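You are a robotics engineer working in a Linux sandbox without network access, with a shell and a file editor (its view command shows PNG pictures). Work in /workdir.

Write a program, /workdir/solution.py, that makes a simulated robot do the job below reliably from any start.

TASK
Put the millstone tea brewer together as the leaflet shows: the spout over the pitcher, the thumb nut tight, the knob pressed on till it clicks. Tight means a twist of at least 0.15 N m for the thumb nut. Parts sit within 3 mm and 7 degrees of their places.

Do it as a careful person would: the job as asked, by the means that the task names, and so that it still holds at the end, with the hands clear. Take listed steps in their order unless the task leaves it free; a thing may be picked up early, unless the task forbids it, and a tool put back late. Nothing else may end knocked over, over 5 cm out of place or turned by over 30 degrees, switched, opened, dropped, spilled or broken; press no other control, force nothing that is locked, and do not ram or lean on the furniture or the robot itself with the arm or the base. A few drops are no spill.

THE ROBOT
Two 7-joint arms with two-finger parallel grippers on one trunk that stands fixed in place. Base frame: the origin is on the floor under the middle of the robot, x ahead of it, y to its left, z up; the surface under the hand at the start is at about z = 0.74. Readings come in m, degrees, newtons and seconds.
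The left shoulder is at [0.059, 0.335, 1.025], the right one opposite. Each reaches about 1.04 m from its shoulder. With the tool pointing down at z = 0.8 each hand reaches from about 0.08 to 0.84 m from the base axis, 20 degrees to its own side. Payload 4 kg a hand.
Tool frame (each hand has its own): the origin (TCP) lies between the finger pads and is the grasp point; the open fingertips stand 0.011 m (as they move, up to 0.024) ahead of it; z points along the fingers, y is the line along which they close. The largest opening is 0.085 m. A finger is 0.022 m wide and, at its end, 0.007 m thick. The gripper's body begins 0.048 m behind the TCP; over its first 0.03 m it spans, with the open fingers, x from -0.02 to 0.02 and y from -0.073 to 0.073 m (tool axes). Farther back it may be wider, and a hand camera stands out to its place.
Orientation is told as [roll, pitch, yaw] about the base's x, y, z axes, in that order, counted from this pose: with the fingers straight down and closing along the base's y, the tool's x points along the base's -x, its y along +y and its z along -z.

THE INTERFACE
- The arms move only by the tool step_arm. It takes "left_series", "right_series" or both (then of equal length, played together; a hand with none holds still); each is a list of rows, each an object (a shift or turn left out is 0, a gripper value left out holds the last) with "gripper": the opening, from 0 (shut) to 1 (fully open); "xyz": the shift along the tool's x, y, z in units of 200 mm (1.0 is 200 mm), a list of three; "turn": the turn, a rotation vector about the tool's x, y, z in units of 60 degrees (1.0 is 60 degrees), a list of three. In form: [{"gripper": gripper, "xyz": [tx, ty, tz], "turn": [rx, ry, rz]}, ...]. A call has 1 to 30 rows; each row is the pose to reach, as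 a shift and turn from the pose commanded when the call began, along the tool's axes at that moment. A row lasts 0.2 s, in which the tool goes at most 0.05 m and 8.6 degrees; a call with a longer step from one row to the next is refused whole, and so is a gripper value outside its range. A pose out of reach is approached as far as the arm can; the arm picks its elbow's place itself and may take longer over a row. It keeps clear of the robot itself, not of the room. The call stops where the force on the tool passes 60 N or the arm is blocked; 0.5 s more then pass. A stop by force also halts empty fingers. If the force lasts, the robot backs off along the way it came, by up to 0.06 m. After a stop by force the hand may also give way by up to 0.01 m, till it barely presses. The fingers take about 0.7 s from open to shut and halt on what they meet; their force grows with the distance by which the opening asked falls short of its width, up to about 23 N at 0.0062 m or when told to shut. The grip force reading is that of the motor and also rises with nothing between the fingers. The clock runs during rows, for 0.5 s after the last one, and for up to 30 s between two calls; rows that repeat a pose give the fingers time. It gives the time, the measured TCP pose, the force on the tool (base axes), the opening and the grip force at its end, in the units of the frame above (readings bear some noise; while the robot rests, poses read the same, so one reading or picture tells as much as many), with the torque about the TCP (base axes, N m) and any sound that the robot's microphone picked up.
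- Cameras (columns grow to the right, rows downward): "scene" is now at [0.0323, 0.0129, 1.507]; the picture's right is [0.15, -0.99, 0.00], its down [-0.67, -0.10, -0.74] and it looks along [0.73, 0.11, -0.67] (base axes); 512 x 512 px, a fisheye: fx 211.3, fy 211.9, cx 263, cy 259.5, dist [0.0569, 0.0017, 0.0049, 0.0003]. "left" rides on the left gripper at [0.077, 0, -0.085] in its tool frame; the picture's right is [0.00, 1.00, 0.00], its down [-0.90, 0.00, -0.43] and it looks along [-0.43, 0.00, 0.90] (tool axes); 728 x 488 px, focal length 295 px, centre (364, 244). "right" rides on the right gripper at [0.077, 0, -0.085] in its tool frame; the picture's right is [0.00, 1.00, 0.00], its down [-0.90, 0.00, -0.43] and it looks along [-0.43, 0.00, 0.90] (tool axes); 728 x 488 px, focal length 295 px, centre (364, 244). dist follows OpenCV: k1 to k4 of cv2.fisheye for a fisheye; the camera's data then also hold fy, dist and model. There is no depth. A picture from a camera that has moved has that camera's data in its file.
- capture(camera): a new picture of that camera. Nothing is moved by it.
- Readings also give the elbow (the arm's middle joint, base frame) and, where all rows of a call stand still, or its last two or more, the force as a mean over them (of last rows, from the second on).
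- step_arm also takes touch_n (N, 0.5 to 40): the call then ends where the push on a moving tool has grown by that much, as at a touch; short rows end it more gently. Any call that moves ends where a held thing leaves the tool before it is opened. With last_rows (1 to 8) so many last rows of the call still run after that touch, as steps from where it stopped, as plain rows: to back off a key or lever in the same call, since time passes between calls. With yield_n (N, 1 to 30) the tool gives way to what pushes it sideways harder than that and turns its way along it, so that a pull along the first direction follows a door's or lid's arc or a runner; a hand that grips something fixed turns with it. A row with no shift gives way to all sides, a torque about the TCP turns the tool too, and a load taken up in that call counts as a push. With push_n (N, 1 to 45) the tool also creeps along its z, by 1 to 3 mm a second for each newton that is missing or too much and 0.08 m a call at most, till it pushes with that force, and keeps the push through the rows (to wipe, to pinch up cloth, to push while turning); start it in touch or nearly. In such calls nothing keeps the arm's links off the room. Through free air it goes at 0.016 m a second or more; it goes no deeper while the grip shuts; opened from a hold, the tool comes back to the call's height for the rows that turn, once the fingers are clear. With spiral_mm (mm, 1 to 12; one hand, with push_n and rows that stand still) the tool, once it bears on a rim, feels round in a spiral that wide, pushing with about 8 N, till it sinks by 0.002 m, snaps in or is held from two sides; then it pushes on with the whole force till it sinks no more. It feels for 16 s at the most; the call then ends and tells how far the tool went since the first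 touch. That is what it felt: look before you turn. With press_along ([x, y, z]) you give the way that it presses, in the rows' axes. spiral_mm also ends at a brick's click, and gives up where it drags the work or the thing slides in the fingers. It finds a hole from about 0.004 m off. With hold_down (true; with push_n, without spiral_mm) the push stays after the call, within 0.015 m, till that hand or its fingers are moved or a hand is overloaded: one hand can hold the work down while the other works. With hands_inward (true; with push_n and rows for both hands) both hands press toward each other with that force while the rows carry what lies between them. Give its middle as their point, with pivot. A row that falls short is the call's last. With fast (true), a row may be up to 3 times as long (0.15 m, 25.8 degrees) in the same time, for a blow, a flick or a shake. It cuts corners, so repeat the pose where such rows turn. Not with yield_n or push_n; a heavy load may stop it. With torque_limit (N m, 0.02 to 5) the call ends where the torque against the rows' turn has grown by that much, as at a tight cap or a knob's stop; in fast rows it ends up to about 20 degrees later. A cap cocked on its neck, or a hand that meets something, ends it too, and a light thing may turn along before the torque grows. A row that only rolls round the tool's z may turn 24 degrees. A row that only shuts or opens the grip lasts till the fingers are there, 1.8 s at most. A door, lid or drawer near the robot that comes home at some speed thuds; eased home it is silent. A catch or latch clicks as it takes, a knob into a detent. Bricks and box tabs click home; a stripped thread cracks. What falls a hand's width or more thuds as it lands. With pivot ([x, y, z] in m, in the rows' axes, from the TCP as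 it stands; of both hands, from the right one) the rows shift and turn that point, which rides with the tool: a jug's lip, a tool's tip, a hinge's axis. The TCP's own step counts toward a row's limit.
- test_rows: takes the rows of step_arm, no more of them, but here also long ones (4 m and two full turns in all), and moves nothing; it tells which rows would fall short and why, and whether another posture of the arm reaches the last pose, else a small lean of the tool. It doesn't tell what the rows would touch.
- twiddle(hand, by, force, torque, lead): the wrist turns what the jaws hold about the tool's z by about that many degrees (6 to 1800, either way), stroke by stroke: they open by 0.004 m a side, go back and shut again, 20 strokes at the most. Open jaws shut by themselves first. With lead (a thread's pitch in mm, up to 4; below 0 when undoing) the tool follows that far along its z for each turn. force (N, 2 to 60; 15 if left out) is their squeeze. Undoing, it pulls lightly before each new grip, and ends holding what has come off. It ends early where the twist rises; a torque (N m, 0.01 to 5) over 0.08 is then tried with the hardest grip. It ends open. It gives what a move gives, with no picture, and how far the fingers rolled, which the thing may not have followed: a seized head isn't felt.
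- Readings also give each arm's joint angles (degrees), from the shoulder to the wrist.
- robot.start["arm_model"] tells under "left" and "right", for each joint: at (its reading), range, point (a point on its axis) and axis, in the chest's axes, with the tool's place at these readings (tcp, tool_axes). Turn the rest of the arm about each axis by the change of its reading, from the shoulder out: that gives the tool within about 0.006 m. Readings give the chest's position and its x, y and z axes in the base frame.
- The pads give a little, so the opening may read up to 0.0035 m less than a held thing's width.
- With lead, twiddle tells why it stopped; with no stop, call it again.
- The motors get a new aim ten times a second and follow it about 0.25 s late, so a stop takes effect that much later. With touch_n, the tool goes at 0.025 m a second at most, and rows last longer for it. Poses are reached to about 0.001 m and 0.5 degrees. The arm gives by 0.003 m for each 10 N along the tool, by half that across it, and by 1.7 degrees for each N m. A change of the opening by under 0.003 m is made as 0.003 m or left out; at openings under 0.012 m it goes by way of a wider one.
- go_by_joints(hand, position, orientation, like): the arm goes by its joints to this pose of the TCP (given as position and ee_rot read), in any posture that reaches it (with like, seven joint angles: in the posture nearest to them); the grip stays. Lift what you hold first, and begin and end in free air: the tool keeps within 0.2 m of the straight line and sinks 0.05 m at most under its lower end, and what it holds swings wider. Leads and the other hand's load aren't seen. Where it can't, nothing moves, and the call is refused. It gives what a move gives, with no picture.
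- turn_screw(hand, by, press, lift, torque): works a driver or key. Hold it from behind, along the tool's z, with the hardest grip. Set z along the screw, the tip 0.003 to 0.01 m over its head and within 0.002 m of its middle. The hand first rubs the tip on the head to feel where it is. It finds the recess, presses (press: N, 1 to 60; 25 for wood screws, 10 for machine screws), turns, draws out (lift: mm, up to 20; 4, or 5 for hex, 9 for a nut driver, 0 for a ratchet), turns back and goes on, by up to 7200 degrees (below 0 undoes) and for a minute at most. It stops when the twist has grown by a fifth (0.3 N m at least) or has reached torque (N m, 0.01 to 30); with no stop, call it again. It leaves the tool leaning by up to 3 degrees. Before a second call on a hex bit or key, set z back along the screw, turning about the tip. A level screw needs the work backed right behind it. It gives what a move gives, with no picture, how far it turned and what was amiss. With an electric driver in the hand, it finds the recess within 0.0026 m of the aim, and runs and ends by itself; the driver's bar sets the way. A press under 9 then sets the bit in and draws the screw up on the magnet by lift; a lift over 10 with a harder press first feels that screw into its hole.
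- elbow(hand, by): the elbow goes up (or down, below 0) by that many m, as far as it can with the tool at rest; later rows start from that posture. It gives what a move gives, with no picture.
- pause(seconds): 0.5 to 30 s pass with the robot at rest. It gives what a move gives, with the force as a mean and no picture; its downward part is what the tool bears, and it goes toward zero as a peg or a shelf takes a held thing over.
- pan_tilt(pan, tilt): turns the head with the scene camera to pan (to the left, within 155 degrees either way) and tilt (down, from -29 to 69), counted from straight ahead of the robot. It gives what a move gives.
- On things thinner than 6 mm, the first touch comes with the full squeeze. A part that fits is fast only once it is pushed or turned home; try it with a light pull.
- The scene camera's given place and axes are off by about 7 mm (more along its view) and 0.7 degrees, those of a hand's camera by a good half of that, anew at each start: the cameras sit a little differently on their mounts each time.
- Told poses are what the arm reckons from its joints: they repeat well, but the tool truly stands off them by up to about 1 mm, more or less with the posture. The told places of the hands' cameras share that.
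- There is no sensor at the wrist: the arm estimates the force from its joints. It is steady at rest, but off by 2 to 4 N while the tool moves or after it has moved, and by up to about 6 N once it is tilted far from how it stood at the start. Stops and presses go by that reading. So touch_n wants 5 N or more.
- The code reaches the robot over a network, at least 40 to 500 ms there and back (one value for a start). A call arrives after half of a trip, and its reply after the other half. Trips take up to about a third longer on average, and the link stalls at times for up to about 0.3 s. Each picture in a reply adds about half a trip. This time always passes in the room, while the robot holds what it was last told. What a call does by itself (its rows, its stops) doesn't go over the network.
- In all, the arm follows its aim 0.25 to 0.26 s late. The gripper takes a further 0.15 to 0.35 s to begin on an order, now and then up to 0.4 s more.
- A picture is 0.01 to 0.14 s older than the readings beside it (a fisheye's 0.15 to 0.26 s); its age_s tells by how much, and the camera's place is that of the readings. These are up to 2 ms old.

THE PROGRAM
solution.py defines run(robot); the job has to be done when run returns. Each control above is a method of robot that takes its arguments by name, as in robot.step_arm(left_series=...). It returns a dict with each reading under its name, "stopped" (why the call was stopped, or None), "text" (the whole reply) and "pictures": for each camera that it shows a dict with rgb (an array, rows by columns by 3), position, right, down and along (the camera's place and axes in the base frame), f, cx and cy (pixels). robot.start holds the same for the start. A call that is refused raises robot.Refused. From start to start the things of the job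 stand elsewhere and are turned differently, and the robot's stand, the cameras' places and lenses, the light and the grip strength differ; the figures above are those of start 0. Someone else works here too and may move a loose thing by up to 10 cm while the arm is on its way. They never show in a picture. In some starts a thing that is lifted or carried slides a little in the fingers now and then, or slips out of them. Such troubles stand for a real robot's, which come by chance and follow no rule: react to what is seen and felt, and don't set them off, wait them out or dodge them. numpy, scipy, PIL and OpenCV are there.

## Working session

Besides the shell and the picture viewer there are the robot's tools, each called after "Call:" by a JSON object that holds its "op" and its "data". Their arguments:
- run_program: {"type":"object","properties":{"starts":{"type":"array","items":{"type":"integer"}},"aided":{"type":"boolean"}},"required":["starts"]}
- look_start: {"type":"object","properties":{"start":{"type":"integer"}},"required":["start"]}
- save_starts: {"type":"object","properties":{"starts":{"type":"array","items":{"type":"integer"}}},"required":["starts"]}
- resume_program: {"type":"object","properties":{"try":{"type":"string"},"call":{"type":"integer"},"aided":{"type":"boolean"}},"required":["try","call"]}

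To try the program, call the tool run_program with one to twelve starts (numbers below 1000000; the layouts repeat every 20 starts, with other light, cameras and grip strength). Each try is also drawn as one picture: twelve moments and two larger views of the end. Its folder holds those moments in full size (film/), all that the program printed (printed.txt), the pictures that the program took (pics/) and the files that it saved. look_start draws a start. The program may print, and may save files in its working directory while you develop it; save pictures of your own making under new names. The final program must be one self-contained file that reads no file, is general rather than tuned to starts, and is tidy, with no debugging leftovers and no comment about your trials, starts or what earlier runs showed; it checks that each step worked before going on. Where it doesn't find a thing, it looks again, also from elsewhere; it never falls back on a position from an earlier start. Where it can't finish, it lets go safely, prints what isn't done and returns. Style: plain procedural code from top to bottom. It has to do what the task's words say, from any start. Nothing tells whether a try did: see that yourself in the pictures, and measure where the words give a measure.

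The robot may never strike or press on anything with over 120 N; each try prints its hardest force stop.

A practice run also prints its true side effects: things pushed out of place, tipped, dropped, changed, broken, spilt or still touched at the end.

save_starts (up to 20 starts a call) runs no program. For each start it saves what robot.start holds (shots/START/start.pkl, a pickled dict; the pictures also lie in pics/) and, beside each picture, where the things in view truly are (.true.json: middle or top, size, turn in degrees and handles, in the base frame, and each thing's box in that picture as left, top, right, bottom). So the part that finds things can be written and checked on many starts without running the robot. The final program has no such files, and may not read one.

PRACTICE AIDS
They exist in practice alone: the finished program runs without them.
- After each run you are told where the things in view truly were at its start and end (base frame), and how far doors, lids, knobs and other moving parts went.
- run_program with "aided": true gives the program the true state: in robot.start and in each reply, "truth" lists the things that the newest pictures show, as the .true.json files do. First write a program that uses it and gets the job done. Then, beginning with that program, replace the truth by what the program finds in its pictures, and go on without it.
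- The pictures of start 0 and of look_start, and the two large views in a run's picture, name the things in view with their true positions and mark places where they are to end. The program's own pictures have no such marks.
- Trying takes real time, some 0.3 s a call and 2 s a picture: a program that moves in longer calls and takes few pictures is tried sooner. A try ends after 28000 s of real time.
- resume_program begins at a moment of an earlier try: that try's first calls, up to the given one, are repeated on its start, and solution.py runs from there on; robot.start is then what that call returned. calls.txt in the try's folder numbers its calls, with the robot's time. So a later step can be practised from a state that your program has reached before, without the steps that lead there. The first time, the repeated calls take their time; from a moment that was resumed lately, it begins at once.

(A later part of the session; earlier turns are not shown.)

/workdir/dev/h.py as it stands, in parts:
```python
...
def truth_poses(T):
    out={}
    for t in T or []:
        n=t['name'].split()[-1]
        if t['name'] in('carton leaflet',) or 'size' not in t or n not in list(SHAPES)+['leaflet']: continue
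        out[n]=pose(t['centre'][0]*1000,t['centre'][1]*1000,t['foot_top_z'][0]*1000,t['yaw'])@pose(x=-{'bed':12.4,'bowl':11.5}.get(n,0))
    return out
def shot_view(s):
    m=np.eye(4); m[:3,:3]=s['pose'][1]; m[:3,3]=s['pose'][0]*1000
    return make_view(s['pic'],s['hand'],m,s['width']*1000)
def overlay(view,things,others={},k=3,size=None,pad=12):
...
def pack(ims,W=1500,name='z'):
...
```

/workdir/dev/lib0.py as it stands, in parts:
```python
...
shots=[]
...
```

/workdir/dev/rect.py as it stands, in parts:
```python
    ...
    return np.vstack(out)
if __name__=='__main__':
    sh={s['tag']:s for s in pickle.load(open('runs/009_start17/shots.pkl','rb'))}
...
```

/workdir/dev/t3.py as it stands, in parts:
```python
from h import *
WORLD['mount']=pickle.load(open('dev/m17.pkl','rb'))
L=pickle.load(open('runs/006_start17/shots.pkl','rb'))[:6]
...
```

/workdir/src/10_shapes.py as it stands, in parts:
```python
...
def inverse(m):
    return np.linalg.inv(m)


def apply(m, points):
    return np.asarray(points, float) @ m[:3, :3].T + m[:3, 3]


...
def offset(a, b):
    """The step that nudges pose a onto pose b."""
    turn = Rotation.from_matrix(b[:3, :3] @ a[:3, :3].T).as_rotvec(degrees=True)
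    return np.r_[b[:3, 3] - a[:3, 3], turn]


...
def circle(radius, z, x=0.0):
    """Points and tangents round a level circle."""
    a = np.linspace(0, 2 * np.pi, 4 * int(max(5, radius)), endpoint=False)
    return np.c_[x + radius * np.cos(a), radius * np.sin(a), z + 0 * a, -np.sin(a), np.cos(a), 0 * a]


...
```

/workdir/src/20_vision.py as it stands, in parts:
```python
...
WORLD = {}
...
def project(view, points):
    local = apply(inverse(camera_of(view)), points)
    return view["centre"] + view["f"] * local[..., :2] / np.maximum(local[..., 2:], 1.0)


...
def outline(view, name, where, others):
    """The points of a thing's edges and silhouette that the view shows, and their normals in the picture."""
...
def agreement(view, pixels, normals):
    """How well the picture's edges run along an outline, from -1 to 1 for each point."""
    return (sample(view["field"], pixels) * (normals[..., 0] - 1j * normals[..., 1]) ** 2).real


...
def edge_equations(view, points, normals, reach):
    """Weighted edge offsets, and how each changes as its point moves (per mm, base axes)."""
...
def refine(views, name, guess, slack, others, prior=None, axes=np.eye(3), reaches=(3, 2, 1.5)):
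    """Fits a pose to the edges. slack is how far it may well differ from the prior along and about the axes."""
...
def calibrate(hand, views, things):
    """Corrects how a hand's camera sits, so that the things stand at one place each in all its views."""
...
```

View /workdir/pics/z.png

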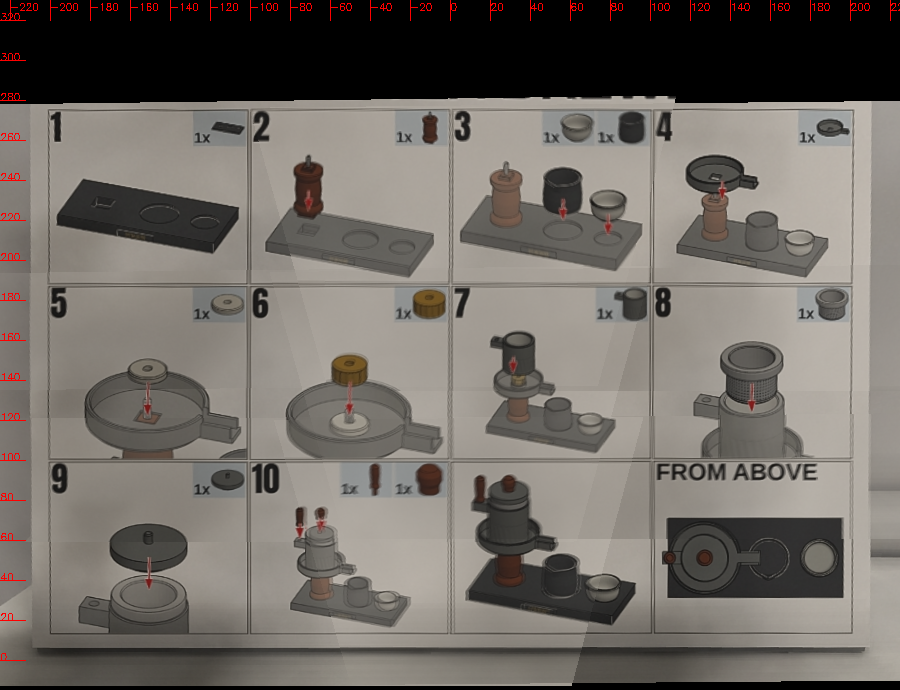

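```bash
cd /workdir; cut -c1-700 runs/010_start17/printed.txt
```

```text
 [[0.2509, -0.5498, 1.0901], [0.1, -0.2, -89.9], [-0.1, -1.5, -0.4], [0.14, 0.14, 0.06], 0.0851, 0.0] []
[0.492 0.239 0.81 ] [0.4912, 0.2391, 0.8102, 0.1, 0.1, 0.2] [[0.4913, 0.2391, 0.8106, 0.1, 0.0, 0.3], [0.4913, 0.2391, 0.8105, 0.1, 0.0, 0.3]]
[0.492 0.239 0.81 ] [0.4918, 0.238, 0.8097, 0.1, -0.1, 100.0] [[0.4918, 0.2381, 0.8099, 0.1, -0.1, 100.1], [0.4918, 0.2381, 0.8099, 0.1, -0.1, 100.1]]
[0.492 0.239 0.81 ] [0.4917, 0.2389, 0.8094, 0.1, -0.2, -160.1] [[0.492, 0.239, 0.8097, 0.1, -0.1, -160.1], [0.492, 0.239, 0.8097, 0.1, -0.1, -160.1]]
[0.515 0.155 0.81 ] [0.5148, 0.1547, 0.8093, 0.3, 0.1, -0.2] [[0.515, 0.1548, 0.8099, 0.3, 0.0, -0.1], [0.515, 0.1548, 0.8098, 0.3, 0.1, -0.1]]
[0.515 0.155 0.81 ] [0.5149, 0.1552, 0.8095, 0.2, -0.1, 99.8] [[0.5152, 0.1554, 0.8099, 0.1, -0.1, 99.9], [0.5151, 0.1553, 0.8098, 0.1, -0.1, 99.9]]
[0.515 0.155 0.81 ] [0.5151, 0.1551, 0.8088, -0.3, 0.0, -160.4] [[0.5153, 0.1555, 0.8095, -0.3, 0.0, -160.3], [0.5153, 0.1555, 0.8094, -0.3, 0.0, -160.3]]
0.0003 [-0.2  0.1 -0.3]
0.0003 [0.  0.  0.1]
-0.0005 [0. 0. 0.]
0.001 [1.1 1.3 0. ]
0.001 [ 0.8  0.9 -0.2]
-0.002 [-1.9 -2.1  0.1]
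0.0002 [0. 0. 0.]
0.0002 [0. 0. 0.]
{'stopped': None, 'text': 'left hand would fall short: row 2, 3 (row 2: joint 6, 7 at its end (1 is at the shoulder); short by 0.001 m and 75.0 degrees; no clear posture reaches the last pose from here; it does with the tool turned by [-11.0, -11.0, 0.0] degrees about the base axes)', 'left hand would fall short': 'row 2, 3 (row 2: joint 6, 7 at its end (1 is at the shoulder); short by 0.001 m and 75.0 degrees; no clear posture reaches the last pose from here; it does with the tool turned by [-11.0, -11.0, 0.0] degrees about the base axes)', 'truth': [{'name': 'brewer base', 'centre': [0.515, 0.155, 0.749], 'size': [0.22, 0.1, 0.018], 'yaw': -90.0, 'tilt': 0, 'foot_top_z': [0.74, 0.758]}, {'
{'stopped': None, 'text': 'every row is in reach', 'every row is in reach': '', 'truth': [{'name': 'brewer base', 'centre': [0.515, 0.155, 0.749], 'size': [0.22, 0.1, 0.018], 'yaw': -90.0, 'tilt': 0, 'foot_top_z': [0.74, 0.758]}, {'name': 'brewer pillar', 'centre': [0.489, 0.366, 0.788], 'size': [0.042, 0.042, 0.096], 'yaw': 82.0, 'tilt': 0, 'foot_top_z': [0.74, 0.836]}, {'name': 'brewer pitcher', 'centre': [0.575, 0.344, 0.764], 'size': [0.05, 0.05, 0.048], 'yaw': 171.0, 'tilt': 0, 'foot_top_z': [0.74, 0.788]}, {'name': 'brewer cup', 'centre': [0.56, -0.033, 0.754], 'size': [0.048, 0.048, 0.028], 'yaw': 95.0, 'tilt': 0, 'foot_top_z': [0.74, 0.768]}, {'name': 'spouted mill bed', 'centre': [0
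```

```bash
cd /workdir; cat > dev/dims.py <<'E'
from h import *
def dims(n,VW,reach=2.5,zs=.3):
    rows=[];keys={}
    for i,(v,w,O) in enumerate(VW):
        P,N=outline(v,n,w,O)
        if not len(P): continue
        miss,rates=edge_equations(v,P,N,reach); ag=agreement(v,project(v,P)[None],N)[0]
        Q=apply(inverse(w),P); G=rates@w[:3,:3]; sh=SHAPES[n]
        for q,g,m,a in zip(Q,G,miss,ag):
            d=np.linalg.norm(sh['points']-q,axis=1); j=d.argmin(); r=np.hypot(*q[:2]); e=np.r_[q[:2]/r,0]; t=sh['tangents'][j]
            if d[j]>1e-4: key=('s',0,round(q[2]/8)*8); c=(g@e,0)
            elif any(abs(np.hypot(q[0]-b[0],q[1])-b[1])<1e-3 for b in sh.get('bores',[])):
                b=[b for b in sh['bores'] if abs(np.hypot(q[0]-b[0],q[1])-b[1])<1e-3][0]; key=('bore-x,z',b[0],round(q[2],1)); c=(g[0],g[2])
            elif 'profile' in sh and any(abs(r-p[0])<1e-3 and abs(q[2]-p[1])<1e-3 for p in sh['profile']): key=('c',round(r,1),round(q[2],1)); c=(g@e,g[2])
            elif abs(t[0])>.9999: key=('y',round(abs(q[1]),1),round(q[2],1)); c=(g[1]*np.sign(q[1]),g[2])
            elif abs(t[1])>.9999: key=('x',round(abs(q[0]),1),round(q[2],1)); c=(g[0]*np.sign(q[0]),g[2])
            else: key=('o',0,0); c=(g@e,0)
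            rows.append((i,keys.setdefault(key,len(keys)),c,np.r_[g,np.radians(np.cross(q,g)[2])],m,a))
    K=len(keys);V=len(VW);A=np.zeros((len(rows),2*K+4*V+4))
    for j,(i,k,c,g,m,a) in enumerate(rows): A[j,2*k:2*k+2]=c; A[j,2*K+4*i:2*K+4*i+4]=g; A[j,-4:]=g
    pr=np.diag(.7/np.r_[[2.]*(2*K),[.3,.3,zs,.1]*V,5,5,.05,5])
    A=np.vstack([A,pr]); x=np.linalg.lstsq(A,np.r_[[r[4] for r in rows],np.zeros(len(pr))],rcond=None)[0]; sd=.7*np.sqrt(np.diag(np.linalg.inv(A.T@A)))
    out=[]
    for key,k in sorted(keys.items(),key=lambda a:(a[0][0],a[0][2])):
        a=[r[5] for r in rows if r[1]==k]
        if len(a)>25 and sd[2*k]<.6: out.append(f"{key[0]}({key[1]:g},{key[2]:g}):{x[2*k]:+.1f}"+(f",{x[2*k+1]:+.1f}" if sd[2*k+1]<.7 else '')+f"[{np.mean(a):.1f}]")
    print(n,' '.join(out))
if __name__=='__main__':
    WORLD['mount']=pickle.load(open('dev/m17.pkl','rb'))
    L=pickle.load(open('runs/010_start17/shots.pkl','rb'))
    T=truth_poses([t for s in L for t in s['truth']]); T.pop('leaflet')
    VV=[shot_view(s) for s in L]; ims=[]
    for n in T:
        if n=='holder' or sys.argv[1:] and n not in sys.argv: continue
        V=[v for v in VV if np.linalg.norm(v['told'][:3,3]-T[n][:3,3])<250]
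        w=refine(V,n,T[n],[5,5,.01,.01,.01,10],T)
        dims(n,[(v,w,T) for v in V])
        for v,s in list(zip(VV,L))[1::2]:
            if s['tag'].endswith(n): ims.append(overlay(v,{n:refine([v],n,w,[.5,.5,.3,.01,.01,.01],T)},T,size=370))
    pack(ims)
E
python3 dev/dims.py
```

```text
base bore-x,z(16,18):+0.0,+0.6[0.9] bore-x,z(80,18):-0.3,+0.7[0.8] o(0,0):-0.7[0.6] x(110,0):-0.6,+2.4[0.7] x(110,18):-0.6,+0.7[0.9] x(76.8,18):-0.2,+0.5[0.8] x(51.2,18):-0.5,+0.7[1.0] y(50,0):-0.5,+1.9[0.7] y(50,18):-0.4,+0.8[0.9] y(12.8,18):+0.2,+0.8[0.9]
pillar c(21,8):-0.3,-0.8[0.7] c(20,68):+0.3,-0.5[0.7] c(20,74):+0.5,-0.3[0.4] c(1.7,96):+0.0,+0.3[0.4] o(0,0):+0.3[-0.0] s(0,8):-0.1[0.9] s(0,16):+0.0[0.8] s(0,24):+0.0[0.6] s(0,32):+0.1[0.8] s(0,40):+0.2[0.7] s(0,48):+0.2[0.7] s(0,56):+0.1[0.8] s(0,64):+0.4[0.8] s(0,72):+0.5[0.8] s(0,80):+0.1[0.5] s(0,88):+0.1[0.6] s(0,96):+0.1[0.3] x(7.5,78):+0.0,-0.3[0.4] y(7.5,78):+0.1,+0.1[0.4]
pitcher c(24,2):-0.1,+0.1[0.7] c(24.5,48):+0.3,+0.2[0.7] c(22,48):-0.0,-0.0[0.8] o(0,0):+0.1[0.7] s(0,8):+0.2[0.8] s(0,16):+0.5[0.7] s(0,24):+0.6[0.6] s(0,32):+0.4[0.6] s(0,40):+0.1[0.6] s(0,48):+0.1[0.6]
 ** On entry to DLASCL parameter number  4 had an illegal value
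 ** On entry to DLASCL parameter number  4 had an illegal value/workdir/src/20_vision.py:155: RuntimeWarning: invalid value encountered in divide
  return steps[pick[1]] + fine, (merit[pick] > 0) * here ** 2 / (here ** 2 + 4 * faint ** 2)
Traceback (most recent call last):
  File "/workdir/dev/dims.py", line 36, in <module>
    w=refine(V,n,T[n],[5,5,.01,.01,.01,10],T)
  File "/workdir/src/20_vision.py", line 186, in refine
    where = nudged(where, np.linalg.lstsq(np.vstack(rows), np.concatenate(misses), rcond=None)[0])
                          ~~~~~~~~~~~~~~~^^^^^^^^^^^^^^^^^^^^^^^^^^^^^^^^^^^^^^^^^^^^^^^^^^^^^
numpy.linalg.LinAlgError: SVD did not converge in Linear Least Squares
```

```bash
cd /workdir; sed -i 's/(here \*\* 2 + 4 \* faint \*\* 2)/(here ** 2 + 4 * faint ** 2 + 1e-6)/' src/20_vision.py
python3 - <<'E'
s=open('/workdir/dev/dims.py').read()
s=s.replace("ims=[]\n","ims=[]\n    calibrate('left',VV[1::2],T); print(offset(np.eye(4),WORLD['mount']['left']))\n")
open('/workdir/dev/dims.py','w').write(s)
E
python3 dev/dims.py
```

```text
[-2.01 -0.86 -4.42 -0.3  -0.36 -0.6 ]
base bore-x,z(16,18):+0.0,+0.4[0.8] bore-x,z(80,18):-0.3,+0.5[0.7] o(0,0):-0.7[0.6] x(110,0):-0.5,+2.3[0.8] x(110,18):-0.6,+0.6[0.9] x(76.8,18):-0.2,+0.3[0.7] x(51.2,18):-0.5,+0.4[1.0] y(50,0):-0.4,+1.9[0.8] y(50,18):-0.4,+0.6[0.9] y(12.8,18):+0.2,+0.5[0.9]
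pillar c(21,8):-0.2,-0.7[0.7] c(20,68):+0.3,-0.5[0.7] c(20,74):+0.5,-0.3[0.5] c(1.7,96):+0.1,+0.3[0.4] o(0,0):+0.2[0.0] s(0,8):-0.1[0.9] s(0,16):+0.0[0.8] s(0,24):+0.0[0.6] s(0,32):+0.1[0.8] s(0,40):+0.2[0.7] s(0,48):+0.2[0.6] s(0,56):+0.1[0.7] s(0,64):+0.4[0.8] s(0,72):+0.6[0.7] s(0,80):+0.1[0.6] s(0,88):+0.1[0.6] s(0,96):+0.1[0.3] x(7.5,78):+0.1,-0.1[0.4] y(7.5,78):+0.1,-0.2[0.4]
pitcher c(24,2):-0.1,+0.1[0.7] c(24.5,48):+0.2,+0.1[0.7] c(22,48):-0.0,-0.0[0.8] o(0,0):+0.1[0.7] s(0,8):+0.2[0.8] s(0,16):+0.5[0.7] s(0,24):+0.5[0.6] s(0,32):+0.4[0.6] s(0,40):+0.2[0.6] s(0,48):+0.1[0.6]
cup c(20.5,8.5):+0.4,+0.7[0.9] c(24,26.3):-0.1,-0.0[0.8] c(20.5,27):+0.2,-0.3[0.9] c(22.8,28):+0.0,-0.1[0.8] s(0,8):+0.2[0.9] s(0,16):+0.1[0.9] s(0,24):-0.1[0.8]
bed c(44,-0):+0.7,+1.2[0.6] c(45.3,20):+0.0,+0.2[0.8] c(41.5,20):+0.4,-0.6[0.8] o(0,0):-0.2[0.2] s(0,0):+0.4[0.5] s(0,8):+0.2[0.5] s(0,16):+0.2[0.7] x(70,-0):-0.3,+0.4[0.7] x(8.1,-0):+0.3,+0.6[0.7] x(8.1,5):+0.1,+1.2[0.6] x(70,5):-0.0,+0.0[0.8] x(70,12):-0.1,-0.2[0.2] y(9,-0):-0.0,+0.3[0.5] y(8.1,-0):+0.3,+0.1[0.6] y(8.1,5):+0.2,+1.0[0.6] y(9,12):-0.1,+0.6[0.6] y(6,20):-0.0,-0.3[0.5]
washer c(3.3,-0):+0.1,-0.3[0.3] c(14.5,-0):-0.1,-0.1[0.9] c(14.5,5):-0.0,-0.8[0.9] c(3.3,5):+0.1,+0.3[0.9] s(0,0):-0.0[0.9] s(0,8):-0.0[0.9]
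bowl bore-x,z(44,53):+0.1,+0.4[0.8] c(30,-0):+0.0,+0.6[0.7] c(24,60):+0.1,+0.4[0.6] c(29.6,62):+0.1,-0.4[0.6] c(25.5,62):-0.2,-0.1[0.7] o(0,0):-0.1[0.7] s(0,0):+0.0[0.7] s(0,8):+0.0[0.7] s(0,16):+0.0[0.8] s(0,24):+0.0[0.7] s(0,32):+0.1[0.7] s(0,40):+0.2[0.8] s(0,48):+0.2[0.8] s(0,56):+0.2[0.8] s(0,64):+0.2[0.7] x(53,39):-0.2,-0.9[0.6] x(53,53):+0.2,+0.2[0.7] y(8.2,39):-0.2,+0.8[0.4] y(8.2,53):-0.2,+0.3[0.7]
handle c(3.3,0):-0.1,+0.8[0.8] c(6.6,13.3):+0.1,+0.5[0.7] c(7,50):-0.0,+0.0[0.9] c(4.5,53):-0.4,+0.5[0.5] s(0,0):-0.0[0.9] s(0,16):+0.2[0.9] s(0,24):+0.1[0.9] s(0,32):+0.1[1.0] s(0,40):+0.1[1.0] s(0,48):-0.1[1.0]
basket c(23,0):-0.2,-0.3[0.5] c(28.3,28):-0.0,+0.4[0.6] c(28.3,37):-0.2,+0.3[0.7] c(21,37):+0.0,-0.1[0.8] s(0,0):+0.1[0.6] s(0,8):+0.1[0.8] s(0,24):-0.0[0.9] s(0,32):-0.1[0.8] s(0,40):-0.1[0.8]
lid c(29,7):-0.1,+0.7[0.7] c(29,16):+0.0,-0.8[0.8] c(3,24):-0.2,-0.1[0.4] s(0,8):-0.0[0.7] s(0,16):+0.1[0.7] s(0,24):+0.0[0.2]
nut c(12.7,13):+0.2,-0.3[0.9] c(3.2,13):-0.0,+0.1[1.0] s(0,0):+0.0[0.7] s(0,8):+0.0[0.8] s(0,16):+0.2[1.0]
knob c(7.7,0):+0.1,+0.1[0.8] c(9.7,16):+0.2,+0.0[0.9] c(6.5,20):+0.4,+0.3[0.5] s(0,8):-0.1[0.7] s(0,16):+0.1[0.9]
```

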